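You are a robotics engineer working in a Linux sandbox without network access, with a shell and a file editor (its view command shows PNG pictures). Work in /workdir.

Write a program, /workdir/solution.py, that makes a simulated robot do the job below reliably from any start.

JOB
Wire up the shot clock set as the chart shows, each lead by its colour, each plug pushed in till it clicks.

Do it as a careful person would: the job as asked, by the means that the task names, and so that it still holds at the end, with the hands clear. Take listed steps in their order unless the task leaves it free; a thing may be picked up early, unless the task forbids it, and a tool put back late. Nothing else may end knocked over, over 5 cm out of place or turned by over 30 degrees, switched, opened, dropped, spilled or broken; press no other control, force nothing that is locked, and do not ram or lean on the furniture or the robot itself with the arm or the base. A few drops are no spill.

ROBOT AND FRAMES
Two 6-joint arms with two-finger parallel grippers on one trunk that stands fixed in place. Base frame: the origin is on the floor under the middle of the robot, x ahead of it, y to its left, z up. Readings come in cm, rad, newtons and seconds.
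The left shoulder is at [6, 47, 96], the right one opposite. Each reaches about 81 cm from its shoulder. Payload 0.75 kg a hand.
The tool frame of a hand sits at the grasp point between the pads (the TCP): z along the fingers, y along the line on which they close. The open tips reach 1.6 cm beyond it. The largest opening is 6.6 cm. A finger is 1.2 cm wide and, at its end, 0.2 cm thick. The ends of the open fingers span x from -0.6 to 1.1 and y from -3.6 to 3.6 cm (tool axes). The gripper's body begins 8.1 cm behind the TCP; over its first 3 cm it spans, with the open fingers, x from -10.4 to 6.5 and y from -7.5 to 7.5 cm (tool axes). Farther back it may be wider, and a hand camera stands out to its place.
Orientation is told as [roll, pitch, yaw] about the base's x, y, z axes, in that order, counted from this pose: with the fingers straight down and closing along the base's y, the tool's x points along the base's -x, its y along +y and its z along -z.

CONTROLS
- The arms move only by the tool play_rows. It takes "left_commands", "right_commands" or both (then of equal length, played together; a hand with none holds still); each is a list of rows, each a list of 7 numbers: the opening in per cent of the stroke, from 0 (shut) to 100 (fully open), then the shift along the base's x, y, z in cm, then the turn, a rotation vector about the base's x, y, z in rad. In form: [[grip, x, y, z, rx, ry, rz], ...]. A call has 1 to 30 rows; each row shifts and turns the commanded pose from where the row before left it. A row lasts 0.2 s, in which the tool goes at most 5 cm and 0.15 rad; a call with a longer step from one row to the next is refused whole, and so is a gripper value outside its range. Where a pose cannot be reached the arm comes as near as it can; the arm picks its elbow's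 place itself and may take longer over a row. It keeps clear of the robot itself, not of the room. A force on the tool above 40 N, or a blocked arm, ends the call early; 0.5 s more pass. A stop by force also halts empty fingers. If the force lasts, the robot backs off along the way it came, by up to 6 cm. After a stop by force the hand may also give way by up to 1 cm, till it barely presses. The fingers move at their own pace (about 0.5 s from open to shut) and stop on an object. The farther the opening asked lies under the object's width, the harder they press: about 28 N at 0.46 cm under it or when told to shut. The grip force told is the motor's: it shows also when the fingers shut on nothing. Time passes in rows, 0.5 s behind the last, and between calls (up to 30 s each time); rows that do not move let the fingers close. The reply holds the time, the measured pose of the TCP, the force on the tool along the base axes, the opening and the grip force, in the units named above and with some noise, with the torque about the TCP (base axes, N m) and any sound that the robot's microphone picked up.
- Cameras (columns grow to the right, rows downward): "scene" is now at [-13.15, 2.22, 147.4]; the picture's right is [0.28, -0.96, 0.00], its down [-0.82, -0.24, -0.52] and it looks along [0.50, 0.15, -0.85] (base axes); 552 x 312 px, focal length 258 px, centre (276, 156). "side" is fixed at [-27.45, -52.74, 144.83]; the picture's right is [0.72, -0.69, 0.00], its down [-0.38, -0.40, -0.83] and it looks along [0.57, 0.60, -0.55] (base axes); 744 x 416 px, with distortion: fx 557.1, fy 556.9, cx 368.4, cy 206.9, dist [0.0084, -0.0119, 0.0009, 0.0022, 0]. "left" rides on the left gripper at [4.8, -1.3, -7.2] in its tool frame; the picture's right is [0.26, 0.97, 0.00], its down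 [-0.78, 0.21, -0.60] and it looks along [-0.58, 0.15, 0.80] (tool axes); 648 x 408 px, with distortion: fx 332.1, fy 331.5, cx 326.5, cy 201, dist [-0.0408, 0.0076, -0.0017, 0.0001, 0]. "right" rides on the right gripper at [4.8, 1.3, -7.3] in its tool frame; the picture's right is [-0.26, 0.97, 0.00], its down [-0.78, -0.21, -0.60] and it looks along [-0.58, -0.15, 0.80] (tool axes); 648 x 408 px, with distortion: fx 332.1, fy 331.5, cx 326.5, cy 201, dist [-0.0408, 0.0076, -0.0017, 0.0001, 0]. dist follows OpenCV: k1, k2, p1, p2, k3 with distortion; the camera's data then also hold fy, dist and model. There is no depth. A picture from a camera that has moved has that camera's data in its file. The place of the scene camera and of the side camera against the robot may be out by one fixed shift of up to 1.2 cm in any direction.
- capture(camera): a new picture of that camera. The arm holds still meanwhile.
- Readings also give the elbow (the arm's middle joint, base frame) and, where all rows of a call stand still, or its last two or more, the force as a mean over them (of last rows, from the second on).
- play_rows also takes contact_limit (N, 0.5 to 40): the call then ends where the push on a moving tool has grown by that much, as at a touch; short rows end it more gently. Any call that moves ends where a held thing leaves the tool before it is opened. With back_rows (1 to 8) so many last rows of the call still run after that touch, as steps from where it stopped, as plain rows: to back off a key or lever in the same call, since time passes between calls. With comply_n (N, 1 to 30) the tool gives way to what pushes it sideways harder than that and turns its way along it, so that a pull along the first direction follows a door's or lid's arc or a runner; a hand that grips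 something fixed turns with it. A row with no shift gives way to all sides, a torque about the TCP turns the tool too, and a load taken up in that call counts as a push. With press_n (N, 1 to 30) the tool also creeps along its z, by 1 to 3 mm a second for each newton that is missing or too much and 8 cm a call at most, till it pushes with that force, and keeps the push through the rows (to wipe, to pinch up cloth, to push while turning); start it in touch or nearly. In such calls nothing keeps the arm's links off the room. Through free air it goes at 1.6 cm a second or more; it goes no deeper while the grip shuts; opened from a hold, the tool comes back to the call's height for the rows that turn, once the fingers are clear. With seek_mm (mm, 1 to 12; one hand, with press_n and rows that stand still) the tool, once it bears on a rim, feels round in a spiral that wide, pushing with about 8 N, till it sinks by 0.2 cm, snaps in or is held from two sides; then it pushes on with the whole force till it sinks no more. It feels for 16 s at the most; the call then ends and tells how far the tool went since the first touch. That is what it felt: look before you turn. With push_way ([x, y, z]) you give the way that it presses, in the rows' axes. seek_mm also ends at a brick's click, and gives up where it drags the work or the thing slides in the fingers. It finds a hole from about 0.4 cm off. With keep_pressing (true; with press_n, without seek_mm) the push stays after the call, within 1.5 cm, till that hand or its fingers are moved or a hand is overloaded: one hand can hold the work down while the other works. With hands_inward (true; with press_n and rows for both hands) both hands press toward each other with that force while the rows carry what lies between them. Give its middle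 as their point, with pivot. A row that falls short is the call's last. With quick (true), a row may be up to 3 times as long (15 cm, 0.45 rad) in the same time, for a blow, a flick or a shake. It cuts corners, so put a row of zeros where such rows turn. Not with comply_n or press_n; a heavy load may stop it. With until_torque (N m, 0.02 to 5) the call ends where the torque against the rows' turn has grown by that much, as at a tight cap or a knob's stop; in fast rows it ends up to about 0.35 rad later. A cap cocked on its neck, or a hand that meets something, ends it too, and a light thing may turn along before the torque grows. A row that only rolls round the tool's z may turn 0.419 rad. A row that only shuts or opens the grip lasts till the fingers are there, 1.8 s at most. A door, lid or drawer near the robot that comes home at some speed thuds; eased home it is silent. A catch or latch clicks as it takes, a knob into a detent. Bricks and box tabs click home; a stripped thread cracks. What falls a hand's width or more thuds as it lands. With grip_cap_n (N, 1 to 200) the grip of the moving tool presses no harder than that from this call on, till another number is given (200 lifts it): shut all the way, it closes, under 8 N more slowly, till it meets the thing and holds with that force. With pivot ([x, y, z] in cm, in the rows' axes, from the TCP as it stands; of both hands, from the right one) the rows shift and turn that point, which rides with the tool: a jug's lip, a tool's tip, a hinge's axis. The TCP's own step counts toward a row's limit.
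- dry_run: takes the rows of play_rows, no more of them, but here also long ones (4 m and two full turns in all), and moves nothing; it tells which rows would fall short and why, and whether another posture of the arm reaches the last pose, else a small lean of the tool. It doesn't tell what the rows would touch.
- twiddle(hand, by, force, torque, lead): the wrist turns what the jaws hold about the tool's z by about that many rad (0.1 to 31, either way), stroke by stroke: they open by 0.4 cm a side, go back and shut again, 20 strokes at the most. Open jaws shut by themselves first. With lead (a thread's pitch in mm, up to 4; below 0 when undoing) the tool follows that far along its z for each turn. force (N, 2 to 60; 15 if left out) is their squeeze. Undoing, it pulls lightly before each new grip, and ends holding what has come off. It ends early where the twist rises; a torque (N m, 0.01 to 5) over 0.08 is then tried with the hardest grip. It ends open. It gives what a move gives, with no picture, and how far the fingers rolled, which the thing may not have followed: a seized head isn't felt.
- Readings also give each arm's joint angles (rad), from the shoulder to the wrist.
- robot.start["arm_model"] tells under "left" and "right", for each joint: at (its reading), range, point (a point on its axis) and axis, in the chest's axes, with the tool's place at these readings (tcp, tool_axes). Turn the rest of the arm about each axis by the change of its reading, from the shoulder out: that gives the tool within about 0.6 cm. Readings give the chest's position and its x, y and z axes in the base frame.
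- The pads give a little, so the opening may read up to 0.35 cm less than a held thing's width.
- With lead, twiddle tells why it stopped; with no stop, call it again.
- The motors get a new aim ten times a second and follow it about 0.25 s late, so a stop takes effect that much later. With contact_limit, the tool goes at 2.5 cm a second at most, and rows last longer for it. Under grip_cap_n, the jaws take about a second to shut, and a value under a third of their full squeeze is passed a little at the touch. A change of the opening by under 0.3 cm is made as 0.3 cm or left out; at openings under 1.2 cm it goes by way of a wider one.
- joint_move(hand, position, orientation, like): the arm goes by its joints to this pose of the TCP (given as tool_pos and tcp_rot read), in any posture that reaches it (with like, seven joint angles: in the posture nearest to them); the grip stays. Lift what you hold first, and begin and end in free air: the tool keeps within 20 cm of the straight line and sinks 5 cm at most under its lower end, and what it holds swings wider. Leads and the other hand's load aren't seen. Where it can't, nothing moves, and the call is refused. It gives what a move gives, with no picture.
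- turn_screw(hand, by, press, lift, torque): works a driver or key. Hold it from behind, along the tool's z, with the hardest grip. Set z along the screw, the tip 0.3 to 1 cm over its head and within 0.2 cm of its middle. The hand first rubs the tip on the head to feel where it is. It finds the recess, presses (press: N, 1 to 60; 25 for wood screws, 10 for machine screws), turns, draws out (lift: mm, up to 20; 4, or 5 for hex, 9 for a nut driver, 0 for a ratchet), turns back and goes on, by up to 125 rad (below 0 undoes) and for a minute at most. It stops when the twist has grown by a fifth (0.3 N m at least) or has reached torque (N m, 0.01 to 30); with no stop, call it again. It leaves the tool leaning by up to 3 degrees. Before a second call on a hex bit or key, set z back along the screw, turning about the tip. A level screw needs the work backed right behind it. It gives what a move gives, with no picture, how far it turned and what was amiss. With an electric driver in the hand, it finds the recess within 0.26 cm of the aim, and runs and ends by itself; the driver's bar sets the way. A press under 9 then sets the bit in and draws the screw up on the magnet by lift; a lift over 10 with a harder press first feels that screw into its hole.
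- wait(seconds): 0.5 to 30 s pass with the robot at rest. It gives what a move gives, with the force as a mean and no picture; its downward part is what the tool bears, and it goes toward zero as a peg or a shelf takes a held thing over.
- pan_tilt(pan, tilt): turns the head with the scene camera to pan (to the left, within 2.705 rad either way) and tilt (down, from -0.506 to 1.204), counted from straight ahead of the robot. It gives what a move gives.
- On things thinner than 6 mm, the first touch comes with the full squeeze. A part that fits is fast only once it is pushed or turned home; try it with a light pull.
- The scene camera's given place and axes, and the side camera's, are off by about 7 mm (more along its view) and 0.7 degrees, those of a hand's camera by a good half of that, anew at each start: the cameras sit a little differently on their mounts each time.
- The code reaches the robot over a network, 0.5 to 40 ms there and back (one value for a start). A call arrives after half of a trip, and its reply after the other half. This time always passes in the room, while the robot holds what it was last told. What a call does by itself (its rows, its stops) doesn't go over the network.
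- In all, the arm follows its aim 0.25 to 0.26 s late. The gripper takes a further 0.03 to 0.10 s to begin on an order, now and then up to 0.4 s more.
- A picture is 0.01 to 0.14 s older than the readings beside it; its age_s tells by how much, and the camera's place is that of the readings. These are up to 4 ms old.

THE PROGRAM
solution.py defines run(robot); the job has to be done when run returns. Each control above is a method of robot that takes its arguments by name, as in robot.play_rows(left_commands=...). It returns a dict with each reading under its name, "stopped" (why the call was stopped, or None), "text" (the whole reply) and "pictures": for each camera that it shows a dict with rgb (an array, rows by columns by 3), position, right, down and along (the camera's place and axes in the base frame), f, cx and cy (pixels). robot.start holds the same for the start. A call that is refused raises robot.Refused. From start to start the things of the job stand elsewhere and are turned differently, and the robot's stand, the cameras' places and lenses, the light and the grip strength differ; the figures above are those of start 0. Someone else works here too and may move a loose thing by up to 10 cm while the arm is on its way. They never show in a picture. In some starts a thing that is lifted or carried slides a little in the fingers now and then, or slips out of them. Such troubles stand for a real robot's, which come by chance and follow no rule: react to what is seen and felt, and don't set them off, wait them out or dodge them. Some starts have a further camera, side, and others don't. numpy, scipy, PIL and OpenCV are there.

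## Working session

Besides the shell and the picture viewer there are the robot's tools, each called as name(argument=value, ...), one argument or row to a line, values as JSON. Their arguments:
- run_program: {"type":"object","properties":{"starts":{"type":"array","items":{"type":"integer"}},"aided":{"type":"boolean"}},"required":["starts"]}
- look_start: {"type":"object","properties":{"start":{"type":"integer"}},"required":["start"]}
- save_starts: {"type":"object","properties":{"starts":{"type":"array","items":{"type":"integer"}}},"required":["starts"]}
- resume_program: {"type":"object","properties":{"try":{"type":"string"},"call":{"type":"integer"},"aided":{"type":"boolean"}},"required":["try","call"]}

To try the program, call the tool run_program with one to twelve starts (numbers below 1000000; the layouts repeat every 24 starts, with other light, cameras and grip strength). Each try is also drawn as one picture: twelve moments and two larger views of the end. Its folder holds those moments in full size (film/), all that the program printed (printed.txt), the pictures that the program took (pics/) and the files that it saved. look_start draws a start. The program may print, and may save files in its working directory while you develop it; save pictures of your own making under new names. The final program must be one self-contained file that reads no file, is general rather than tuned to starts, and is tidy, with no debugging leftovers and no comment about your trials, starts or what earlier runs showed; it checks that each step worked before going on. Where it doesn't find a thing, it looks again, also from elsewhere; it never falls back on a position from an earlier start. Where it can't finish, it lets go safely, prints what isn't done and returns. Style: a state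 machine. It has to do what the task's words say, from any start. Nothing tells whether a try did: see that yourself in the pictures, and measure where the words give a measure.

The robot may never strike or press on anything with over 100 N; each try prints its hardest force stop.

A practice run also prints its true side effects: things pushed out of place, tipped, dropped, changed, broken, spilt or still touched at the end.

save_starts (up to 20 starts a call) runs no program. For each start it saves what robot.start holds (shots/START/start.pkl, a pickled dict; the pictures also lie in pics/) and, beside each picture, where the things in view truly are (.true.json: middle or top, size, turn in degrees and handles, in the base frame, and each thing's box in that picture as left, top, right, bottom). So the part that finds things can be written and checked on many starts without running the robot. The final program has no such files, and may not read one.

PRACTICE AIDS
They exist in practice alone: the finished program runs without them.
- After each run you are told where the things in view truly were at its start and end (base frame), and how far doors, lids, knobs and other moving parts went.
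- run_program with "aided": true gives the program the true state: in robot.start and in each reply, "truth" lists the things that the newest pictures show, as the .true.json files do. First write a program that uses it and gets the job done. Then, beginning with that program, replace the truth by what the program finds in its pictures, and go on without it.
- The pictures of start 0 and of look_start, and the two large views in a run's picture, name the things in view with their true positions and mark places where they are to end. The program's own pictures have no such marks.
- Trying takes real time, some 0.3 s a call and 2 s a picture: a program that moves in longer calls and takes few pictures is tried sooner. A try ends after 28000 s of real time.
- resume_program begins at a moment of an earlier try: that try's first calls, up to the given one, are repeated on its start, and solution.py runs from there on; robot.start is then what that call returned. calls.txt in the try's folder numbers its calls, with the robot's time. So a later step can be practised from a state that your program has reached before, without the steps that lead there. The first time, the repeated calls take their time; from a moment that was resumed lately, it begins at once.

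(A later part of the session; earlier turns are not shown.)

```bash
cd /workdir && cat src/70_job.py
```

```text
# ---------------------------------------------------------------------------- the job

class State(Enum):
    LOCATE = auto()  # find the set with the head camera
    SURVEY = auto()  # calibrate the arms on the labels
    CHOOSE = auto()  # take the next socket
    SEARCH = auto()  # find a plug of its colour and a grip for it
    SCOUT = auto()  # look at where the plug is to go
    GRASP = auto()
    STAGE = auto()  # lay the plug down for the other hand or a better grip
    CARRY = auto()
    DOCK = auto()  # bring the tip into the socket
    SEAT = auto()  # push and twist till it clicks
    RELEASE = auto()
    REGRIP = auto()  # take hold again of a plug that is not home
    RECOVER = auto()
    INSPECT = auto()
    FINISH = auto()
    DONE = auto()


class Job:
    """The state machine. Each state is the method of its name, which returns the next state."""

    TRIES = 9
    HEAD_TURNS = [(0.1, 0.85), (0.4, 0.8), (-0.2, 0.75), (0.25, 0.6)]
    SURVEY_VIEWS = {  # (y on the set, distance, yaw, tilt)
        "left": [(29, 31, 0, 5), (16, 21, 15, 25), (3, 26, -15, 10), (31, 21, 0, 25)],
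        "right": [(-16, 31, 0, 5), (-7, 21, 0, 25), (-2, 26, 25, 10), (-27, 21, 0, 25)]}
    DOCK_OFFSETS = [(0, 0), (0, -0.18), (0, 0.18), (0.18, 0), (-0.18, 0), (0, -0.34), (0, 0.34)]
    FIRMEST = {"horn": 11.5, "clock": 10.5, "console": 14.0, "arrow": 11.5}  # N; a device slides under more

    def __init__(self, robot):
        self.robot = robot
        self.calibration = Survey()
        self.planner = Planner(self.calibration)
        self.arms = [Arm(robot, side, self.calibration) for side in ("left", "right")]
        self.arm = self.arms[0]  # the one at work; the other is parked
        self.seated, self.tries, self.pushes = set(), Counter(), Counter()  # by socket
        self.snags = Counter()  # by colour
        self.surveys = self.inspections = 0
        self.last_seen = {}  # colour: where a plug of it lay
        self.letdowns = []  # poses at which a close look found no plug
        self.penalties = 0.0  # for each style of grip, after grips like it have failed
        self.socket = self.plan = self.costs = self.taker = self.best_hold = None
        self.trouble = None  # the state in which the last setback came, and that setback
        self.hold = None  # the held plug's pose in the tool frame
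        self.roll, self.offset = 0.0, (0, 0)

    def run(self):
        state = State.LOCATE
        while state is not State.DONE:
            dbg(state.name, self.socket, self.arm.side)
            try:
                state = getattr(self, state.name.lower())()
            except (Setback, self.robot.Refused) as setback:
                print(f"{state.name.lower()}, {self.socket or 'the set'}: {setback}")
                dbg('SETBACK', setback)
                if state in (State.RECOVER, State.FINISH):
                    state = State.CHOOSE if state is State.RECOVER else State.DONE
                else:
                    state, self.trouble = State.RECOVER, (state, setback)
        undone = [f"{socket} ({colour})" for socket, colour in WIRING.items() if socket not in self.seated]
        print("Not done: " + ", ".join(undone) if undone else "All plugs are home.")

    # ------------------------------------------------------------------------ moving and looking

    @property
    def colour(self):
        return WIRING[self.socket]

    def park(self, arm):
        joints = arm.chain.posture(pose((30, arm.chain.points[0, 1], 104), FINGERS_DOWN))
        if np.abs(joints - arm.joints).max() > 0.1:
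            arm.follow(self.planner.route(arm, joints, self.hold if arm is self.arm else None), 4.0)

    def travel(self, arm, joints):
        """Takes an arm to a posture, after the other one has made room."""
        for other in self.arms:
            if other is not arm:
                self.park(other)
        self.arm = arm
        if np.abs(joints - arm.joints).max() > 0.02:
            arm.follow(self.planner.route(arm, joints, self.hold), 4.0 if self.hold is None else 2.5)

    def look_at(self, point, distance, yaw, tilt, arms=None):
        """A view of a point, taken with the open hand that gets it most easily."""
        options = [(*self.planner.vantage(arm, point, distance, yaw, tilt), arm) for arm in arms or self.arms]
        cost, joints, arm = min(options, key=lambda option: option[0] + (option[2] is not self.arm))
        if cost == np.inf:
            return None
        arm.grip = 100.0
        self.travel(arm, joints)
        return arm.look()

    def look_down(self, point, yaw=0, arms=None):
        view = self.look_at((*point[:2], TABLE_Z), 30, yaw, -27, arms)
        if view is not None:
            self.planner.note(view)
            self.planner.overviews.append(view)
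            for colour in set(WIRING.values()) - set(self.last_seen):
                for plug in self.lying(view, colour):
                    self.last_seen[colour] = plug[:3, 3]
        return view

    def lying(self, view, colour):
        """The plugs that a view shows, with their boots, in front of the set; the hand switch's button is none."""
        sight, button = Sight(view, view.pose, colour, view.hidden), self.planner.button
        plugs = []
        for plug in find_lying(sight):
            middle = apply(plug, (-1.5, 0, 0))
            x, y, _ = apply(inverse(self.calibration.frame()), middle)
            if -45 < x < 6 and abs(y) < 62 and sight.boot(plug) > 0.08 and (button is None or np.linalg.norm((middle - button)[:2]) > 2):
                plugs.append(plug)
        return plugs

    def read_labels(self, view, widely=False):
        """Learns from the labels in a view, and counts the marks that it saw by socket."""
        hidden = view.fingers.copy()
        plugs = [self.calibration.socket(name) for name in self.planner.plugged]
        if self.hold is not None:
            plugs.append(self.arm.tool @ self.hold)
        hidden |= view.outline([apply(plug, PARTS[part]) for plug in plugs for part in ("barrel", "boot")], grow=2)
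        if self.hold is not None:
            hidden |= view.outline([apply(plugs[-1], PARTS["pin"])], grow=1)
        seen = self.calibration.observe(self.arm, view, hidden, widely)
        dbg('    labels', dict(seen), self.calibration.state[:3], np.degrees(self.calibration.state[3:6]), np.degrees(self.arm.offsets).round(1), self.calibration.state[18:].reshape(4, 3)[:, :2].ravel())
        return seen

    def doubt_device(self, spread):
        self.calibration.doubt(Survey.SHIFTS[device_of(self.socket)], (spread, spread / 2, spread / 10))

    def find_device(self, view, doubt):
        """Whether the view shows where the socket's device is, which may have moved by about so much."""
        self.doubt_device(doubt)
        for widely in (False, True):
            seen = self.read_labels(view, widely)
            if sum(count for socket, count in seen.items() if device_of(socket) == device_of(self.socket)) > 1:
                return True
        return False

    def check_hold(self, view):
        """Finds out how the plug sits in the fingers."""
        if self.arm.opening < 0.9:
            self.hold = None
            raise Setback("the plug has slipped out")
        sight = Sight(view, self.arm.mount, self.colour, view.near_finger)
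        hold = find_near(sight, self.hold, SLIPS, HELD_SPREAD)
        if hold is None:
            raise Setback("the plug is not seen in the fingers")
        self.hold = hold
        dbg('    hold', apply(GRIPS[0] @ hold, [3, 0, 0]), _eul(GRIPS[0] @ hold), self.arm.opening)

    def well_held(self):
        """Whether the pads have the plug by its barrel, and not at their very ends."""
        along = (PINCH[0] - self.hold[0, 3]) / self.hold[0, 0]
        return -2.75 < along < -0.8 and -0.3 < apply(self.hold, (along, 0, 0))[2] < 1.6

    def depth_seen(self, view):
        """How deep the view shows a plug in the socket, or None."""
        socket = self.calibration.socket(self.socket)
        plug = find_near(Sight(view, view.pose, self.colour, view.fingers), socket, DEPTHS, PLUGGED_SPREAD)
        dbg('    depth seen', None if plug is None else apply(inverse(socket) @ plug, (PIN_LENGTH, 0, 0)))
        return None if plug is None else apply(inverse(socket) @ plug, (PIN_LENGTH, 0, 0))[0]

    def examine(self):
        """How deep a plug is in the socket, or None if the views that show the socket show no plug."""
        shown = False
        for yaw, tilt, doubt in ((0, 15, 0.1), (30, 20, 0.3), (-30, 20, 0.6), (0, 35, 1.0)):
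            view = self.look_at(apply(self.calibration.socket(self.socket), (-1, 0, 0)), 17, yaw, tilt)
            if view is not None and self.find_device(view, 0.1 if shown else doubt):
                shown, depth = True, self.depth_seen(view)
                if depth is not None:
                    return depth
        if not shown:
            raise Setback("the socket is not seen")
        return None

    def at_depth(self, depth, twist=0.0):
        return plugging(self.calibration.socket(self.socket), self.hold, depth, self.roll + twist, self.offset)

    def depth(self):
        """How deep the held plug's tip is in the socket, as far as the arm can tell."""
        dbg('      tip', apply(inverse(self.calibration.socket(self.socket)) @ self.arm.tool @ self.hold, (PIN_LENGTH, 0, 0)) + (PIN_LENGTH - 3, 0, 0), _truth(self))
        return apply(inverse(self.calibration.socket(self.socket)) @ self.arm.tool @ self.hold, (PIN_LENGTH, 0, 0))[0]

    def strokes(self, depths, twists):
        """The path on which the held plug goes evenly from one depth to another while it turns through the twists."""
        twists = np.hstack([twists[0], *(np.linspace(a, b, 2 + abs(b - a) // 7)[1:] for a, b in zip(twists, twists[1:]))])
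        return np.array([self.arm.reach(self.at_depth(*step)) for step in zip(np.linspace(*depths, len(twists)), twists)])

    def push(self, advance, twists, force):
        """Turns the plug through the twists while pushing it. Gives its depth after that."""
        depth = self.depth()
        self.arm.drive(self.strokes((depth, depth + advance), twists), 1.0, force * self.calibration.socket(self.socket)[:3, 0])
        dbg('    stroke', round(float(force), 1), twists)
        return self.depth()

    def let_go(self, distance):
        """Opens the fingers and draws them back."""
        self.hold = None
        self.arm.set_opening(3.0)
        self.arm.glide(backed(self.arm.tool, distance))

    def put_back(self):
        """Takes the held plug down to where it lay, or else straight down."""
        arm = self.arm
        try:
            if np.linalg.norm(arm.tool[:3, 3] - self.plan.tool[:3, 3]) > 8:
                self.travel(arm, arm.posture(backed(self.plan.tool, 5)))
            arm.glide(shifted(self.plan.tool, (0, 0, 0.7)))
        except Setback:
            with suppress(Setback):
                arm.follow(self.planner.lowering(arm, self.hold))

    def close_on(self, tool):
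        """Brings the open fingers down round a plug and shuts them."""
        arm = self.arm
        for distance in (1.6, 0.9, 0.4, 0.0):
            arm.creep(backed(tool, distance))
            if apply(inverse(tool), arm.tool[:3, 3])[2] < -distance - 0.5:
                raise Hindrance("something is in the way of the fingers")
        arm.set_opening(0)
        dbg('    closed', arm.opening)
        if not 1.15 < arm.opening < 1.55:
            raise Setback(f"the fingers closed on {arm.opening} cm, not on the plug")

    def sight_plug(self, plug):
        """A close look at a lying plug that was seen before, and its pose in that."""
        view = self.arm.look()
        self.planner.note(view)
        elsewhere = ~view.outline([apply(plug, box_corners((-7, -3, -1), (5, 3, 1)))])
        sight = Sight(view, view.pose, self.colour, view.fingers | elsewhere)
        for other in find_lying(sight):
            if is_near(plug, other, 2.0):
                return sight, other
        self.penalties += 0.5 * kinship(self.plan.style)
        self.letdowns.append(plug)
        raise Setback("the plug is no longer where it was seen")

    def choose_taker(self):
        """Settles the costs of plugging in at this socket by arm and tilt, and the best arm and hold for it."""
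        self.costs = costs = {(arm, tilt): self.planner.twist(arm, self.socket, inverse(grip_pose(tilt)))[0] + TILTS[tilt]
                              for arm, tilt in product(self.arms, TILTS)}
        dbg('    takers', {(arm.side, tilt): round(float(cost), 2) for (arm, tilt), cost in costs.items() if cost < np.inf})
        if min(costs.values()) == np.inf:
            raise Setback("no arm reaches the socket")
        self.taker, tilt = min(costs, key=costs.get)
        self.best_hold = inverse(grip_pose(tilt))

    # ------------------------------------------------------------------------ the states

    def locate(self):
        self.surveys += 1
        self.calibration.trusted = False
        for arm in self.arms:
            self.park(arm)
        for pan, tilt in self.HEAD_TURNS:
            self.robot.pan_tilt(pan=pan, tilt=tilt)
            place = find_horn(View(self.robot.capture(camera="scene")["pictures"]["scene"]))
            if place is not None:
                self.calibration.restart(place)
                return State.SURVEY
        raise Setback("the set is not in sight")

    def survey(self):
        for arm in self.arms:
            for y in (34, 20, 44):
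                view = self.look_down(apply(self.calibration.frame(), (-20, y * np.sign(arm.chain.points[0, 1]), 0)), arms=[arm])
                mount = view and fit_mount([view], arm.opening, arm.nominal_mount)
                if mount is not None:
                    arm.mount = mount
                    break
            good = 0
            for y, *way in self.SURVEY_VIEWS[arm.side]:
                view = self.look_at(apply(self.calibration.frame(), (0, y, LABEL_Z)), *way, arms=[arm])
                good += view is not None and self.read_labels(view, widely=True).total() > 0
            if good < 2:
                raise Setback(f"the {arm.side} camera does not find the labels")
        self.planner.overviews.clear()
        self.calibration.trusted = True
        return State.CHOOSE

    def choose(self):
        if not self.calibration.trusted:
            return State.LOCATE if self.surveys < 5 else State.FINISH
        due = [socket for socket, colour in WIRING.items()
               if socket not in self.seated and self.tries[socket] < self.TRIES and self.snags[colour] < 3]
        if not due:
            return State.INSPECT if self.inspections < 3 else State.FINISH
        socket = min(due, key=lambda name: self.tries[name] // 4)
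        if socket != self.socket:
            self.socket, self.penalties = socket, 0.0
        self.tries[socket] += 1
        return State.REGRIP if socket in self.planner.plugged else State.SEARCH

    def search(self):
        self.choose_taker()
        frame = self.calibration.frame()
        start = self.last_seen.get(self.colour, self.calibration.socket(self.socket)[:3, 3])
        stations = [apply(frame, (-17, y, 0)) for y in range(-42, 55, 12)]
        stations.sort(key=lambda station: abs(station[1] - start[1]))
        looks = [(start - (3, 0, 0), 0)] * (self.colour in self.last_seen) + [(station, 0) for station in stations]
        looks += [(station + (x, 6, 0), yaw) for station in stations for x, yaw in ((7, 30), (-7, -30))]
        loose = sum(colour == self.colour and socket not in self.planner.plugged for socket, colour in WIRING.items())
        options, patience = [], 3
        for point, yaw in looks:
            view = self.look_down(point, yaw)
            for plug in self.lying(view, self.colour) if view else []:
                doubt = 3 * sum(is_near(plug, other, 1.0) for other in self.letdowns)
                options += [self.planner.grasp(arm, plug, view, self.costs, self.penalties + doubt) for arm in self.arms]
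                dbg('    options', *[(g.arm.side, round(float(g.cost), 2), STYLES[g.style].tolist(), bool(g.direct)) for g in options[-2:] if g.cost < np.inf])
                self.last_seen[self.colour] = plug[:3, 3]
            self.plan = min(options, key=lambda grasp: grasp.cost, default=None)
            if self.plan is not None and self.plan.cost < np.inf:
                places = np.array([grasp.plug[:3, 3] for grasp in options])
                patience -= 1
                all_seen = loose == 1 or np.ptp(places, axis=0).max() > 1.5
                if all_seen or self.plan.cost < min(self.costs.values()) + 2.5 or not patience:
                    return State.SCOUT
        raise Setback(f"no {self.colour} plug is found that can be gripped")

    def scout(self):
        arm = self.plan.arm
        if not self.plan.direct:
            tool = self.planner.spot(arm, inverse(grip_pose(STYLES[self.plan.style, 0])), self.taker, self.best_hold, self.socket)
            self.look_down(tool[:3, 3], arms=[arm])
            return State.GRASP
        for distance, tilt, doubt in ((19, 25, 0.05), (21, 10, 0.5), (28, 5, 3.0)):
            view = self.look_at(apply(self.calibration.socket(self.socket), (0, 0, -1)), distance, 0, tilt, [arm])
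            self.doubt_device(doubt)
            if view and self.read_labels(view, widely=doubt > 0.1)[self.socket] >= 3:
                return State.GRASP
        self.calibration.trusted = False
        raise Setback("the socket is not where it was")

    def grasp(self):
        arm = self.plan.arm
        arm.grip = 100 * 3.0 / arm.STROKE
        for loyalty in (0.8, np.inf):  # the close view may call for a grip at other angles, once
            self.travel(arm, arm.posture(backed(self.plan.tool, 7)))
            far, plug = self.sight_plug(self.plan.plug)
            alike = np.all(STYLES[:, :3] == STYLES[self.plan.style, :3], axis=1)
            self.plan = self.planner.grasp(arm, plug, far.view, self.costs, self.penalties + np.where(alike, 0, loyalty))
            dbg('    replan', round(float(self.plan.cost), 2), STYLES[self.plan.style].tolist(), bool(self.plan.direct))
            if self.plan.cost == np.inf:
                raise Setback("there is no room to grip the plug")
            if alike[self.plan.style]:
                break
        plan = self.plan
        tilt, _, _, along, opening = STYLES[plan.style]
        self.penalties += 2.5 * kinship(plan.style)
        arm.glide(backed(plan.tool, 3.4))
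        arm.creep(backed(plan.tool, 2.5), gain=1.0)
        view = arm.look()
        near = Sight(view, view.pose, self.colour, view.fingers)
        plan.plug = fit_plug([far, near], plan.plug, LYING_SPREAD)[0]
        dbg('    plug', plan.plug[:3, 3], _eul(plan.plug))
        if fit_plug([near], plan.plug, LYING_SPREAD / 4, rough=False)[1] < 0.5:
            raise Setback("the plug is no longer where it was seen")
        self.last_seen[self.colour] = plan.plug[:3, 3]
        arm.grip = 100 * opening / arm.STROKE
        self.close_on(plan.tool)
        self.hold = inverse(grip_pose(tilt, along=along))
        arm.glide(backed(arm.tool, 7), 1.5)
        self.check_hold(arm.look())
        return State.CARRY if plan.direct else State.STAGE

    def stage(self):
        arm = self.arm
        tool = self.planner.spot(arm, self.hold, self.taker, self.best_hold, self.socket)
        plug = tool @ squared(self.hold)
        self.travel(arm, arm.posture(backed(tool, 7)))
        with suppress(Setback):
            self.check_hold(arm.look())
        if self.hold is None:
            raise Setback("the plug has slipped out")
        tool = plug @ inverse(squared(self.hold))
        arm.glide(shifted(tool, (0, 0, 1.8)))
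        for height in (1.0, 0.45, 0.1):
            arm.creep(shifted(tool, (0, 0, height)))
        self.let_go(7)
        self.last_seen[self.colour], self.penalties = plug[:3, 3], 0.0
        return State.CHOOSE

    def carry(self):
        arm = self.arm
        cost, self.roll = self.planner.twist(arm, self.socket, self.hold)
        dbg('    twist', round(cost, 2), self.roll)
        if cost == np.inf or not self.well_held():
            return State.STAGE
        self.offset = (0, 0)
        self.travel(arm, arm.posture(self.at_depth(-5)))
        view = arm.look()
        self.check_hold(view)
        self.read_labels(view)
        cost, self.roll = self.planner.twist(arm, self.socket, self.hold)
        if cost == np.inf or not self.well_held():
            return State.STAGE
        arm.glide(self.at_depth(-4.5, TWIST))
        for twists, gain in (((TWIST, -TWIST), 0.8), ((-TWIST, 0), 0.5)):  # learns the joints' bias for the twisting
            arm.follow(self.strokes((-4.5, -4.5), twists), 1.0, gain)
        return State.DOCK

    def dock(self):
        arm = self.arm
        for self.offset in self.DOCK_OFFSETS:
            arm.follow(self.strokes((self.depth(), -3.0), (0, 0)), 1.5, gain=0.0)
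            for depth in (-2.5, -2.0, -1.5, -1.0, -0.65, -0.4):
                arm.creep(self.at_depth(depth))
                if depth in (-2.0, -1.0):
                    view = arm.look()
                    self.check_hold(view)
                    self.read_labels(view)
            if not self.well_held():
                raise Setback("the plug has slid in the fingers")
            lead, way = arm.aim - arm.wanted + 0.5 * (arm.wanted - arm.joints), self.calibration.socket(self.socket)[:3, 0]
            for force in (0, 0, 1.5, 3, 4.5, 6, 7, 7):
                joints = arm.reach(shifted(self.at_depth(self.depth() + (0.2 if force else 0.35)), (0, 0, 0.03)))
                arm.steer([joints + lead + arm.give(joints, force * way)], 0.6)
                if self.depth() > 0.75:
                    self.planner.plugged.add(self.socket)
                    return State.SEAT
            print(f"dock, {self.socket}: the tip missed the hole")
        raise Setback("the tip does not find the hole")

    def seat(self):
        """Twisting eases the plug in under a push that is too light to slide the device."""
        arm, firmest = self.arm, self.FIRMEST[device_of(self.socket)]
        self.pushes[self.socket] += 1
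        arm.clicked, force = False, 3.0
        depths = [self.push(0.3, (0, TWIST), force)]
        while not arm.clicked and depths[-1] < PIN_LENGTH + 1.0 and len(depths) < 30:
            loose = depths[-1] < 1.6
            depths.append(self.push(0.45 if loose else 0.22, (TWIST, -TWIST, TWIST), force))
            lacking = (0.4 if loose else 0.2) - (depths[-1] - depths[-2])
            force = np.clip(force + (5 if loose else 10) * lacking, -2, firmest)
            if len(depths) % 7 == 0 and not arm.clicked:
                self.check_hold(arm.look())
                depths = list(np.add(depths, self.depth() - depths[-1]))
                if not self.well_held() or (force == firmest and depths[-1] - depths[-5] < 0.08):
                    break
        if arm.clicked:
            self.seated.add(self.socket)
        depth = self.push(0.1, (TWIST, -TWIST, 0) if arm.clicked else (TWIST, 0), force - 1)
        self.calibration.state[Survey.SHIFTS[device_of(self.socket)]][0] += max(depth - PIN_LENGTH - 0.15, 0)
        return State.RELEASE

    def release(self):
        self.arm.relax()
        self.let_go(5)
        self.arm.set_opening(self.arm.STROKE)
        view = self.arm.look()
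        depth = self.depth_seen(view) if self.find_device(view, 0.4) else None
        self.arm.glide(backed(self.arm.tool, 3))
        self.judge(depth or self.examine())
        return State.CHOOSE

    def judge(self, depth):
        """Books what is known of the socket, given how deep its plug is seen to be."""
        if depth is None:
            self.seated.discard(self.socket)
            self.planner.plugged.discard(self.socket)
        elif depth < PIN_LENGTH - 0.45:
            self.seated.discard(self.socket)
        elif depth > PIN_LENGTH - 0.2 and self.pushes[self.socket] > 1:
            self.seated.add(self.socket)

    def regrip(self):
        self.choose_taker()
        arm = self.taker
        self.roll, self.offset = self.planner.twist(arm, self.socket, self.best_hold)[1], (0, 0)
        depth = self.examine()
        if depth is None:
            self.judge(depth)
            return State.SEARCH

        def tool():
            return plugging(self.calibration.socket(self.socket), self.best_hold, depth, self.roll)

        arm.grip = 100 * 3.0 / arm.STROKE
        self.travel(arm, arm.posture(backed(tool(), 6)))
        arm.glide(backed(tool(), 3.4))
        arm.creep(backed(tool(), 2.5), gain=1.0)
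        view = arm.look()
        self.read_labels(view)
        depth = self.depth_seen(view) or depth
        self.close_on(tool())
        self.hold = self.best_hold
        self.check_hold(arm.look())
        return State.SEAT

    def recover(self):
        """Gets the hand empty and out into free air."""
        arm, (state, setback) = self.arm, self.trouble
        arm.relax()
        if self.hold is not None and arm.opening < 0.9:
            self.last_seen[self.colour] = arm.tool[:3, 3]
        elif self.hold is not None and self.socket not in self.planner.plugged:
            if state is State.DOCK:
                with suppress(Setback):
                    arm.glide(arm.tool @ self.hold @ pose((-4, 0, 0)) @ inverse(self.hold))
            elif isinstance(setback, Hindrance):
                self.snags[self.colour] += 1
            if state is State.DOCK or not (state is State.STAGE or isinstance(setback, Hindrance)):
                return State.STAGE
            self.put_back()
        self.hold = None
        if arm.opening < 2.0:
            arm.set_opening(2.4)
        if arm.tool[2, 3] < SOCKET_Z + 3:
            arm.glide(backed(arm.tool, 6))
        return State.CHOOSE

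    def inspect(self):
        self.inspections += 1
        before = set(self.seated)
        for self.socket in sorted(before, key=lambda name: -SOCKETS[name][0]):
            with suppress(Setback):
                self.judge(self.examine())
        return State.FINISH if self.seated == before else State.CHOOSE

    def finish(self):
        for arm in sorted(self.arms, key=lambda arm: arm is not self.arm):
            self.park(arm)
        return State.DONE


def run(robot):
    Job(robot).run()
```

```bash
cd /workdir && cat src/10_geometry.py src/20_camera.py src/30_face.py
```

```text
"""Wires up the shot clock set: seven plugs, each into the socket that the chart gives it.

The hand cameras do all fine work. The printed labels on the set calibrate both arms as they go,
and a model of the plug is fitted to the pictures, on the table and in the fingers.
Lengths are in cm, poses are 4 x 4 matrices, and angles are in rad unless they say degrees.
"""
from collections import Counter, deque
from contextlib import suppress
from dataclasses import dataclass
from enum import Enum, auto
from itertools import product

import cv2
import numpy as np
from scipy.linalg import block_diag
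from scipy.optimize import least_squares
from scipy.spatial.transform import Rotation

# ---------------------------------------------------------------------------- the set and its chart
# The set's frame: x = 0 is the mouth of the sockets and x goes into them, y runs to the left from
# the middle of the devices' board, z is the height over the floor.

TABLE_Z = 73.0
BOARD_Z = 74.0
SOCKET_Z = 77.6
LABEL_X, LABEL_Z = 0.05, 75.795
SOCKETS = {  # name: (y, label, width of the label)
    "horn INPUT": (33.0, "INPUT", 3.89),
    "clock HORN": (21.5, "HORN", 3.93),
    "clock INPUT": (12.5, "INPUT", 3.89),
    "console ARROW": (2.5, "ARROW", 3.89),
    "console DATA": (-3.5, "DATA", 3.72),
    "console CLOCK": (-9.5, "CLOCK", 3.915),
    "console SWITCH": (-15.5, "SWITCH", 3.88),
    "arrow INPUT": (-30.0, "INPUT", 3.89),
}
DEVICES = {  # name: (low corner, high corner)
    "horn": ((0, 27.5, BOARD_Z), (9, 38.5, 85.5)),
    "clock": ((0, 9, BOARD_Z), (9, 25, 87.5)),
    "console": ((0, -19, BOARD_Z), (9.5, 6, 81)),
    "arrow": ((0, -38, BOARD_Z), (9, -22, 85.5)),
}
BOARD = ((-1.2, -40, TABLE_Z), (10.8, 40, BOARD_Z))
CHART = ((13, -35, TABLE_Z), (35, 25, 108))
WIRING = {  # socket: colour of its lead, in the order of the work
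    "console SWITCH": "white",
    "arrow INPUT": "yellow",
    "console CLOCK": "blue",
    "console ARROW": "yellow",
    "clock INPUT": "blue",
    "horn INPUT": "red",
    "clock HORN": "red",
}

# A plug's frame: x runs toward the tip, from the shoulder where the pin leaves the barrel.
# Each part is a list of (x, radius).
PIN = [(0.0, 0.3175), (2.85, 0.3175), (3.0, 0.18)]
BARREL = [(0.0, 0.757), (-2.75, 0.757), (-3.0, 0.54)]
BOOT = [(-3.0, 0.42), (-4.0, 0.29)]
CABLE = [(-4.0, 0.25), (-4.8, 0.25)]
PIN_LENGTH = PIN[-1][0]
PLUG_RADIUS = 0.7


def device_of(socket):
    return socket.split()[0]


# ---------------------------------------------------------------------------- poses

def turn(vector):
    return cv2.Rodrigues(np.asarray(vector, float))[0]


def turn_vector(matrix):
    return Rotation.from_matrix(matrix).as_rotvec()


def pose(position=(0, 0, 0), axes=np.eye(3)):
    result = np.eye(4)
    result[:3, :3], result[:3, 3] = axes, position
    return result


def apply(frames, points):
    """The points as one frame, or each of many frames, places them."""
    points = np.asarray(points, float)
    return points @ np.swapaxes(frames[..., :3, :3], -1, -2) + (frames[..., None, :3, 3] if frames.ndim > 2 else frames[:3, 3])


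def inverse(frame):
    return pose(-frame[:3, :3].T @ frame[:3, 3], frame[:3, :3].T)


def nudged(frame, step):
    """The frame shifted by step[:3] and turned about its own origin by step[3:]."""
    return pose(frame[:3, 3] + step[:3], turn(step[3:]) @ frame[:3, :3])


def shifted(frame, shift):
    return pose(frame[:3, 3] + shift, frame[:3, :3])


def difference(goal, frame):
    """The step for which nudged(frame, step) is the goal."""
    return np.r_[goal[:3, 3] - frame[:3, 3], turn_vector(goal[:3, :3] @ frame[:3, :3].T)]


def heading(yaw, pitch=0.0, roll=0.0):
    """Axes from degrees; a positive pitch lowers x."""
    return Rotation.from_euler("xyz", [roll, pitch, yaw], degrees=True).as_matrix()


def yaw_of(frame):
    return float(np.degrees(np.arctan2(frame[1, 0], frame[0, 0])))


def unit(vectors):
    return vectors / (np.linalg.norm(vectors, axis=-1, keepdims=True) + 1e-12)


def cross_matrix(v):
    return np.array([[0, -v[2], v[1]], [v[2], 0, -v[0]], [-v[1], v[0], 0]])


def soften(errors, knee=2.0):
    """Residuals whose squares grow only slowly past the knee, so that outliers count for little."""
    return np.sign(errors) * knee * np.sqrt(np.log1p((errors / knee) ** 2))


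FINGERS_DOWN = np.diag([-1.0, 1.0, -1.0])


def hand_axes(yaw, tilt):
    """The tool's axes for a camera that looks toward yaw, with the fingertips tilted that way."""
    return heading(yaw, -tilt) @ FINGERS_DOWN


# ---------------------------------------------------------------------------- pictures

class View:
    """A picture with its lens and the pose of its camera."""

    def __init__(self, picture):
        self.rgb = np.asarray(picture["rgb"], np.float32)
        self.light = self.rgb[..., 1:].mean(2)
        axes = np.array([picture["right"], picture["down"], picture["along"]], float).T
        self.pose = pose(picture["position"], Rotation.from_matrix(axes).as_matrix())
        self.focal = np.array([picture["f"], picture.get("fy", picture["f"])], float)
        self.centre = np.array([picture["cx"], picture["cy"]], float)
        self.dist = np.array(picture.get("dist", np.zeros(5)), float)
        self.size = np.array(self.rgb.shape[1::-1])

    def project(self, points, camera=None):
        """Pixels of points; camera is the camera's pose in the frame of the points."""
        camera = self.pose if camera is None else camera
        local = (np.asarray(points, float) - camera[:3, 3]) @ camera[:3, :3]
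        depth = np.maximum(local[..., 2], 0.05)
        x, y = local[..., 0] / depth, local[..., 1] / depth
        k1, k2, p1, p2, k3 = self.dist
        r2 = np.minimum(x * x + y * y, 3.0)
        gain = 1 + r2 * (k1 + r2 * (k2 + r2 * k3))
        bent = np.stack([x * gain + 2 * p1 * x * y + p2 * (r2 + 2 * x * x),
                         y * gain + 2 * p2 * x * y + p1 * (r2 + 2 * y * y)], -1)
        return bent * self.focal + self.centre

    def rays(self, pixels, camera=None):
        camera = self.pose if camera is None else camera
        lens = np.array([[self.focal[0], 0, self.centre[0]], [0, self.focal[1], self.centre[1]], [0, 0, 1]])
        flat = cv2.undistortPoints(np.asarray(pixels, float).reshape(-1, 1, 2), lens, self.dist)[:, 0]
        return np.c_[flat, np.ones(len(flat))] @ camera[:3, :3].T

    def at_height(self, pixels, z):
        """Where the pixels' rays meet the level z; far away for rays that do not."""
        rays, eye = self.rays(pixels), self.pose[:3, 3]
        return eye + rays * ((z - eye[2]) / np.minimum(rays[:, 2], -1e-3))[:, None]

    def holds(self, pixels, margin=2):
        return np.all((pixels >= margin) & (pixels <= self.size - 1 - margin), axis=-1)

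    def outline(self, solids, camera=None, grow=0):
        """A mask of the convex solids, each given by its corners."""
        camera = self.pose if camera is None else camera
        mask = np.zeros(self.rgb.shape[:2], np.uint8)
        for corners in solids:
            corners = np.asarray(corners, float)
            depth = (corners - camera[:3, 3]) @ camera[:3, 2] - 1.0
            cuts = [a + (b - a) * da / (da - db) for a, da in zip(corners, depth) if da > 0
                    for b, db in zip(corners, depth) if db <= 0]
            ahead = np.array([*corners[depth > 0], *cuts])
            if len(ahead) >= 3:
                hull = cv2.convexHull(self.project(ahead, camera).round().astype(np.int32))
                cv2.fillConvexPoly(mask, hull, 1)
        return cv2.dilate(mask, np.ones((2 * grow + 1,) * 2, np.uint8)) > 0


def sample(image, pixels):
    """The image's values at a table of pixels."""
    return cv2.remap(image, pixels.astype(np.float32), None, cv2.INTER_LINEAR, borderMode=cv2.BORDER_REPLICATE)


def box_corners(low, high):
    return np.array([(x, y, z) for x in (low[0], high[0]) for y in (low[1], high[1]) for z in (low[2], high[2])], float)


def summit(before, top, after):
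    """How far a parabola's summit lies from the middle one of three values."""
    return 0.5 * (before - after) / np.minimum(before - 2 * top + after, -1e-9)


def correlate(image, shown, patch):
    """How well a patch fits the shown part of an image at each place, and what share of the patch's light is shown."""
    def total(field, weights=np.ones_like(patch)):
        return cv2.matchTemplate((field * shown).astype(np.float32), weights, cv2.TM_CCORR).astype(float)

    count, image_sum, patch_sum = total(1.0) + 1e-3, total(image), total(1.0, patch)
    spread = (total(image ** 2) - image_sum ** 2 / count) * (total(1.0, patch ** 2) - patch_sum ** 2 / count)
    return (total(image, patch) - image_sum * patch_sum / count) / np.sqrt(np.maximum(spread, 1e4)), patch_sum / patch.sum()


def find_edges(image, pixels, normals, reach, least):
    """The steepest fall (in colour: change) along each normal, within reach: its pixel, and whether there is one."""
    steps = np.arange(-reach - 1.0, reach + 1.1, 0.5)
    profiles = sample(image, pixels[:, None] + steps[:, None] * normals[:, None])
    falls, steps = profiles[:, :-4] - profiles[:, 4:], steps[2:-2]
    if falls.ndim == 3:
        falls = np.linalg.norm(falls, axis=2)
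    best = np.argmax(falls * (1 - 0.3 * (steps / reach) ** 2), axis=1)
    inner, rows = best.clip(1, len(steps) - 2), np.arange(len(best))
    fine = summit(falls[rows, inner - 1], falls[rows, inner], falls[rows, inner + 1]).clip(-1, 1)
    found = (best == inner) & (falls[rows, inner] > least)
    return pixels + (steps[inner] + 0.5 * fine)[:, None] * normals, found


# ---------------------------------------------------------------------------- the fingers in the picture

# Edges of one finger that show against the table, as (from, to, samples); y counts from the pad.
FINGER_EDGES = [((-1.80, 0.438, -3.0), (-0.195, 0.0, 1.6), 14),
                ((-0.195, 0.0, 1.6), (0.805, 0.0, 1.6), 6),
                ((0.805, 0.17, 1.6), (1.53, 1.734, -2.0), 14)]
FINGERTIP = np.array([0.305, 0.0, 1.6])
FINGER_SOLID = np.array([(-0.195, 0, 1.6), (0.805, 0, 1.6), (-0.195, 0.17, 1.6), (0.805, 0.17, 1.6),
                         (-2.7, 0.65, -5.5), (2.35, 0.6, -4.3), (-2.4, 2.6, -4.5), (2.1, 2.6, -3.8),
                         (2.75, 0.65, -5.3), (2.75, 2.7, -5.3)])


def finger_solids(opening):
    return [(FINGER_SOLID + (0, opening / 2, 0)) * (1, side, 1) for side in (-1, 1)]


def fit_mount(views, opening, nominal):
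    """The hand camera's pose in the tool frame, from the open fingers' outline, or None."""
    points, along = [], []
    for side in (-1, 1):
        for start, end, count in FINGER_EDGES:
            line = (np.linspace(start, end, count + 2)[1:-1] + (0, opening / 2, 0)) * (1, side, 1)
            points += list(line)
            along += [side * (line[1] - line[0])] * count
    points, along = np.array(points), np.array(along)
    shades = [-np.minimum(cv2.GaussianBlur(view.rgb.mean(2), (0, 0), 0.8), 150) for view in views]
    project, step = views[0].project, np.zeros(6)
    for reach in (36, 24, 12, 6, 4):
        pixels = project(points, nudged(nominal, step))
        normals = unit(project(points + 0.1 * along, nudged(nominal, step)) - pixels)[:, ::-1] * (1, -1)
        edges = [find_edges(shade, pixels, normals, reach, 15) for shade in shades]

        def misses(trial):
            seen = project(points, nudged(nominal, trial))
            return np.concatenate([((seen - edge) * normals).sum(1)[found] for edge, found in edges])

        spread = np.repeat([0.3, 0.004], 3)
        step = least_squares(lambda trial: np.r_[soften(misses(trial) * 10 / reach, 1.0), trial / spread], step).x
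    return nudged(nominal, step) if np.sum(np.abs(misses(step)) < 1) > 0.6 * len(points) else None


# ---------------------------------------------------------------------------- the labelled front of the set

def arc(x, y, rx, ry, first, last):
    return [(x + rx * np.cos(a), y + ry * np.sin(a)) for a in np.radians(np.linspace(first, last, 13))]


GLYPHS = {  # letter: (advance, strokes) in hundredths of the type size
    "A": (72, [[(9, 0), (36, 66), (63, 0)], [(20, 23), (52, 23)]]),
    "C": (72, [arc(39, 34, 27.5, 29.5, 35, 325)]),
    "D": (72, [[(14, 6), (14, 63), *arc(35, 34.5, 27, 28.5, 90, -90), (14, 6)]]),
    "H": (72, [[(14, 0), (14, 69)], [(58, 0), (58, 69)], [(14, 35), (58, 35)]]),
    "I": (28, [[(14, 0), (14, 69)]]),
    "K": (72, [[(14, 0), (14, 69)], [(60, 69), (14, 24)], [(32, 39), (63, 0)]]),
    "L": (61, [[(14, 69), (14, 6), (58, 6)]]),
    "N": (72, [[(13, 0), (13, 69), (59, 0), (59, 69)]]),
    "O": (78, [arc(39, 34, 27.5, 29.5, 0, 360)]),
    "P": (67, [[(14, 0), (14, 63), *arc(39, 46.5, 17, 16.5, 90, -90), (14, 30)]]),
    "R": (72, [[(14, 0), (14, 63), *arc(43, 47.5, 17, 15.5, 90, -90), (14, 32)], [(42, 32), (62, 0)]]),
    "S": (67, [arc(33, 50, 20, 14, 15, 260) + arc(34, 20, 22, 15, 80, -170)]),
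    "T": (61, [[(1, 63), (60, 63)], [(30.5, 63), (30.5, 0)]]),
    "U": (72, [[(13, 69), *arc(36, 27, 22.5, 22, 180, 360), (58.5, 69)]]),
    "W": (94, [[(7, 69), (26, 2), (47, 67), (68, 2), (87, 69)]]),
}


class Label:
    """A drawing of one socket's ring and word, and the search for its marks in a picture."""

    CELL = 0.04
    SHAPE = (120, 140)

    def __init__(self, socket):
        middle, word, width = SOCKETS[socket]
        self.device = device_of(socket)
        self.corner = np.array([middle + 2.8, LABEL_Z + 3.0])
        self.whole = (LABEL_X, middle, LABEL_Z + 0.65, 2.2, 1.7)  # a mark is (x, y, z, half width, half height)
        self.marks = [(0.0, middle, SOCKET_Z, 0.6, 0.6)]
        fine = 4
        cell = self.CELL / fine
        canvas = np.zeros(np.multiply(self.SHAPE, fine), np.uint8)

        def cells(y, z):
            return (self.corner - np.stack([y, z], -1)) / cell + (fine - 1) / 2

        def stroke(y, z, thickness):
            line = np.round(16 * cells(y, z)).astype(np.int32)
            cv2.polylines(canvas, [line], False, 255, round(thickness / cell), cv2.LINE_AA, 4)

        advances = [GLYPHS[letter][0] - 7.4 * (word[i:i + 2] in ("AT", "TA")) for i, letter in enumerate(word)]
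        size, left = width / sum(advances), middle + 0.02 + width / 2
        for letter, advance in zip(word, advances):
            for line in map(np.array, GLYPHS[letter][1]):
                stroke(left - size * line[:, 0], LABEL_Z + size * (line[:, 1] - 34.5), 13 * size)
            self.marks.append((LABEL_X, left - size * advance / 2, LABEL_Z, 0.55, 0.7))
            left -= size * advance
        top, foot = (round(cells(middle, LABEL_Z + size * height)[1]) for height in (35, -35))
        canvas[:top] = canvas[foot:] = 0
        angles = np.linspace(0, 2 * np.pi, 41)
        stroke(middle + 0.41 * np.cos(angles), SOCKET_Z + 0.41 * np.sin(angles), 0.07)
        drawing = cv2.resize(canvas, self.SHAPE[::-1], interpolation=cv2.INTER_AREA).astype(np.float32)
        self.drawings = {blur: cv2.GaussianBlur(drawing, (0, 0), blur) for blur in (1.0, 1.5, 2.5)}

    def match(self, view, camera, hidden, mark, reach, blur):
        """How well a mark fits within reach, and at which pixel; camera is in the device's frame."""
        x, y, z = mark[:3]
        if camera[0, 3] > -3 or not view.holds(view.project((x, y, z), camera), -30 * reach):
            return 0.0, None
        wide, high, more = (int(length / self.CELL) for length in (*mark[3:], reach))
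        rim = 7
        rows, columns = np.mgrid[-high - more - rim:high + more + rim + 1, -wide - more - rim:wide + more + rim + 1]
        grid = np.stack([x + 0 * rows, y - self.CELL * columns, z - self.CELL * rows], -1)
        pixels = view.project(grid, camera).astype(np.float32)
        flat = cv2.remap(view.light, pixels, None, cv2.INTER_CUBIC, borderMode=cv2.BORDER_REPLICATE)
        shown = cv2.remap((~hidden).view(np.uint8), pixels, None, cv2.INTER_NEAREST)[rim:-rim, rim:-rim]
        strokes = cv2.morphologyEx(cv2.GaussianBlur(flat, (0, 0), 0.7), cv2.MORPH_TOPHAT, np.ones((11, 11), np.uint8))
        strokes = strokes[rim:-rim, rim:-rim] * shown
        if strokes.max() < 7:
            return 0.0, None
        strokes += np.random.default_rng(0).random(strokes.shape, np.float32)
        if blur > 2:
            strokes = cv2.GaussianBlur(strokes, (0, 0), blur)
        patch = cv2.getRectSubPix(self.drawings[blur], (2 * wide + 1, 2 * high + 1), tuple((self.corner - (y, z)) / self.CELL))
        fits, shares = correlate(strokes, shown, patch)
        needed = 0.4 if z == SOCKET_Z else 0.6
        i, j = np.unravel_index((fits * (shares > needed - 0.15)).argmax(), fits.shape)
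        if not (0 < i < 2 * more and 0 < j < 2 * more) or shares[i, j] < needed:
            return 0.0, None
        across = j - more + summit(*fits[i, j - 1:j + 2])
        down = i - more + summit(*fits[i - 1:i + 2, j])
        return fits[i, j], view.project((x, y - across * self.CELL, z - down * self.CELL), camera)


class Survey:
    """A Kalman filter for the set's pose, the shifts of its devices and the offsets of the arms' joints."""

    SET = slice(0, 6)
    JOINTS = {"left": slice(6, 12), "right": slice(12, 18)}
    SHIFTS = {device: slice(18 + 3 * i, 21 + 3 * i) for i, device in enumerate(DEVICES)}
    SET_SPREAD = np.array([2.0, 2.5, 0.15, 0.004, 0.008, 0.06])
    JOINT_SPREAD = np.tile(np.radians([0.8, 0.7, 0.6, 2.5, 2.0, 2.5]), 2)
    SHIFT_SPREAD = np.tile([0.01, 0.01, 0.001], len(DEVICES))
    DRIFT = np.r_[0.01, 0.01, 0.002, 0.00005, 0.0002, 0.0002, JOINT_SPREAD / 40, SHIFT_SPREAD / 5]
    PLAY = np.repeat([0.06, 0.005], 3)  # of the hand, anew in each view

    def __init__(self):
        self.labels = {socket: Label(socket) for socket in SOCKETS}
        self.state, self.covariance = np.zeros(len(self.DRIFT)), None
        self.placed = self.trusted = False

    def restart(self, place):
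        """Takes a rough place of the set, and doubts all else."""
        shift_spread = self.SHIFT_SPREAD * (40 if self.placed else 1)
        self.state[self.SET] = (*place, 0, 0, 0, 0)
        self.covariance = np.diag(np.r_[self.SET_SPREAD, self.JOINT_SPREAD, shift_spread] ** 2)
        self.placed = True

    def doubt(self, part, spread):
        """Allows that a part of the state has changed by about that much."""
        self.covariance[part, part] += np.diag(np.square(spread))

    def frame(self, device=None, state=None):
        """The set's frame, or that frame as a device has carried it along."""
        state = self.state if state is None else state
        frame = pose(state[:3] + (0, 0, SOCKET_Z), turn(state[3:6])) @ pose((0, 0, -SOCKET_Z))
        if device is None:
            return frame
        x, y, yaw = state[self.SHIFTS[device]]
        middle = np.mean(DEVICES[device], axis=0)
        return frame @ pose(middle + (x, y, 0), turn((0, 0, yaw))) @ pose(-middle)

    def socket(self, name):
        """The pose of a plug that is fully in that socket."""
        return self.frame(device_of(name)) @ pose((0, SOCKETS[name][0], SOCKET_Z))

    def observe(self, arm, view, hidden, widely=False):
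        """Learns from the labels in a hand camera's view and corrects its pose. Counts the marks seen by socket."""
        prior = np.r_[self.state, np.zeros(6)]
        root = np.linalg.cholesky(block_diag(self.covariance + np.diag(self.DRIFT ** 2), np.diag(self.PLAY ** 2)))

        def eye(state):
            return nudged(arm.chain.forward(view.joints + state[self.JOINTS[arm.side]]), state[-6:]) @ arm.mount

        def cameras(step):
            state = prior + root @ step
            camera = eye(state)
            return {device: inverse(self.frame(device, state)) @ camera for device in DEVICES}

        def solve(sightings, noise, step):
            devices, points, pixels = (np.array(column) for column in zip(*[
                (device_of(socket), mark[:3], pixel) for socket, mark, pixel in sightings]))

            def misses(trial):
                seen = np.zeros_like(pixels)
                for device, camera in cameras(trial).items():
                    seen[devices == device] = view.project(points[devices == device], camera)
                return (seen - pixels).ravel() / noise

            base = misses(step)
            slope = np.transpose([misses(step + nudge) - base for nudge in 1e-3 * np.eye(len(step))]) / 1e-3
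            fit = least_squares(lambda trial: np.r_[soften(base + slope @ (trial - step)), trial], step)
            close = np.linalg.norm(misses(fit.x).reshape(-1, 2), axis=1) < 3
            return fit.x, fit.jac, Counter(sighting[0] for sighting, good in zip(sightings, close) if good)

        def refine(step):
            for reach, blur, least, noise in ((0.5, 1.5, 0.6, 1.2), (0.3, 1.0, 0.7, 0.5), (0.2, 1.0, 0.7, 0.3)):
                camera = cameras(step)
                sightings = [(socket, mark, pixel) for socket, label in self.labels.items() for mark in label.marks
                             for fit, pixel in [label.match(view, camera[label.device], hidden, mark, reach, blur)]
                             if fit > least]
                if not sightings:
                    return step, None, Counter()
                step, slope, seen = solve(sightings, noise, step)
            return step, slope, seen

        still = np.zeros(len(prior))
        step, slope, seen = refine(still)
        if widely:
            camera = cameras(still)
            words = [(*label.match(view, camera[label.device], hidden, label.whole, 4.5, 2.5), socket)
                     for socket, label in self.labels.items() if seen[socket] < 3]
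            for fit, pixel, socket in sorted(words, key=lambda word: -word[0])[:3]:
                if fit > 0.45 and seen[socket] < 3:
                    other = refine(solve([(socket, self.labels[socket].whole, pixel)], 0.5, still)[0])
                    if other[2].total() >= max(5, seen.total() + 3):
                        step, slope, seen = other
        if seen.total() < (5 if widely else 1):
            return Counter()
        state = prior + root @ step
        self.state = state[:-6]
        self.covariance = (root @ np.linalg.solve(slope.T @ slope, root.T))[:-6, :-6]
        view.pose = eye(state)
        return seen


def find_horn(view):
    """The rough place of the set, from the red horn in a view from afar, or None."""
    red = (colour_score(view.rgb, "red") > 0.5).astype(np.uint8)
    red = cv2.morphologyEx(red, cv2.MORPH_OPEN, np.ones((3, 3), np.uint8))
    count, labels, stats, _ = cv2.connectedComponentsWithStats(red)
    corners = box_corners(*DEVICES["horn"])
    best, best_miss = None, 3.0
    for label in range(1, count):
        left, top, width, height, _ = stats[label]
        seen = np.array([left, top, left + width, top + height]) - 0.5
        middle = view.at_height([(seen[:2] + seen[2:]) / 2], corners[:, 2].mean())[0]
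        if not (30 < middle[0] < 90 and abs(middle[1]) < 70):
            continue

        def misses(place):
            pixels = view.project(corners + (*place, 0))
            return np.r_[pixels.min(0), pixels.max(0)] - seen

        fit = least_squares(misses, (middle - corners.mean(0))[:2])
        if np.abs(fit.fun).mean() < best_miss:
            best, best_miss = fit.x, np.abs(fit.fun).mean()
    return best
```

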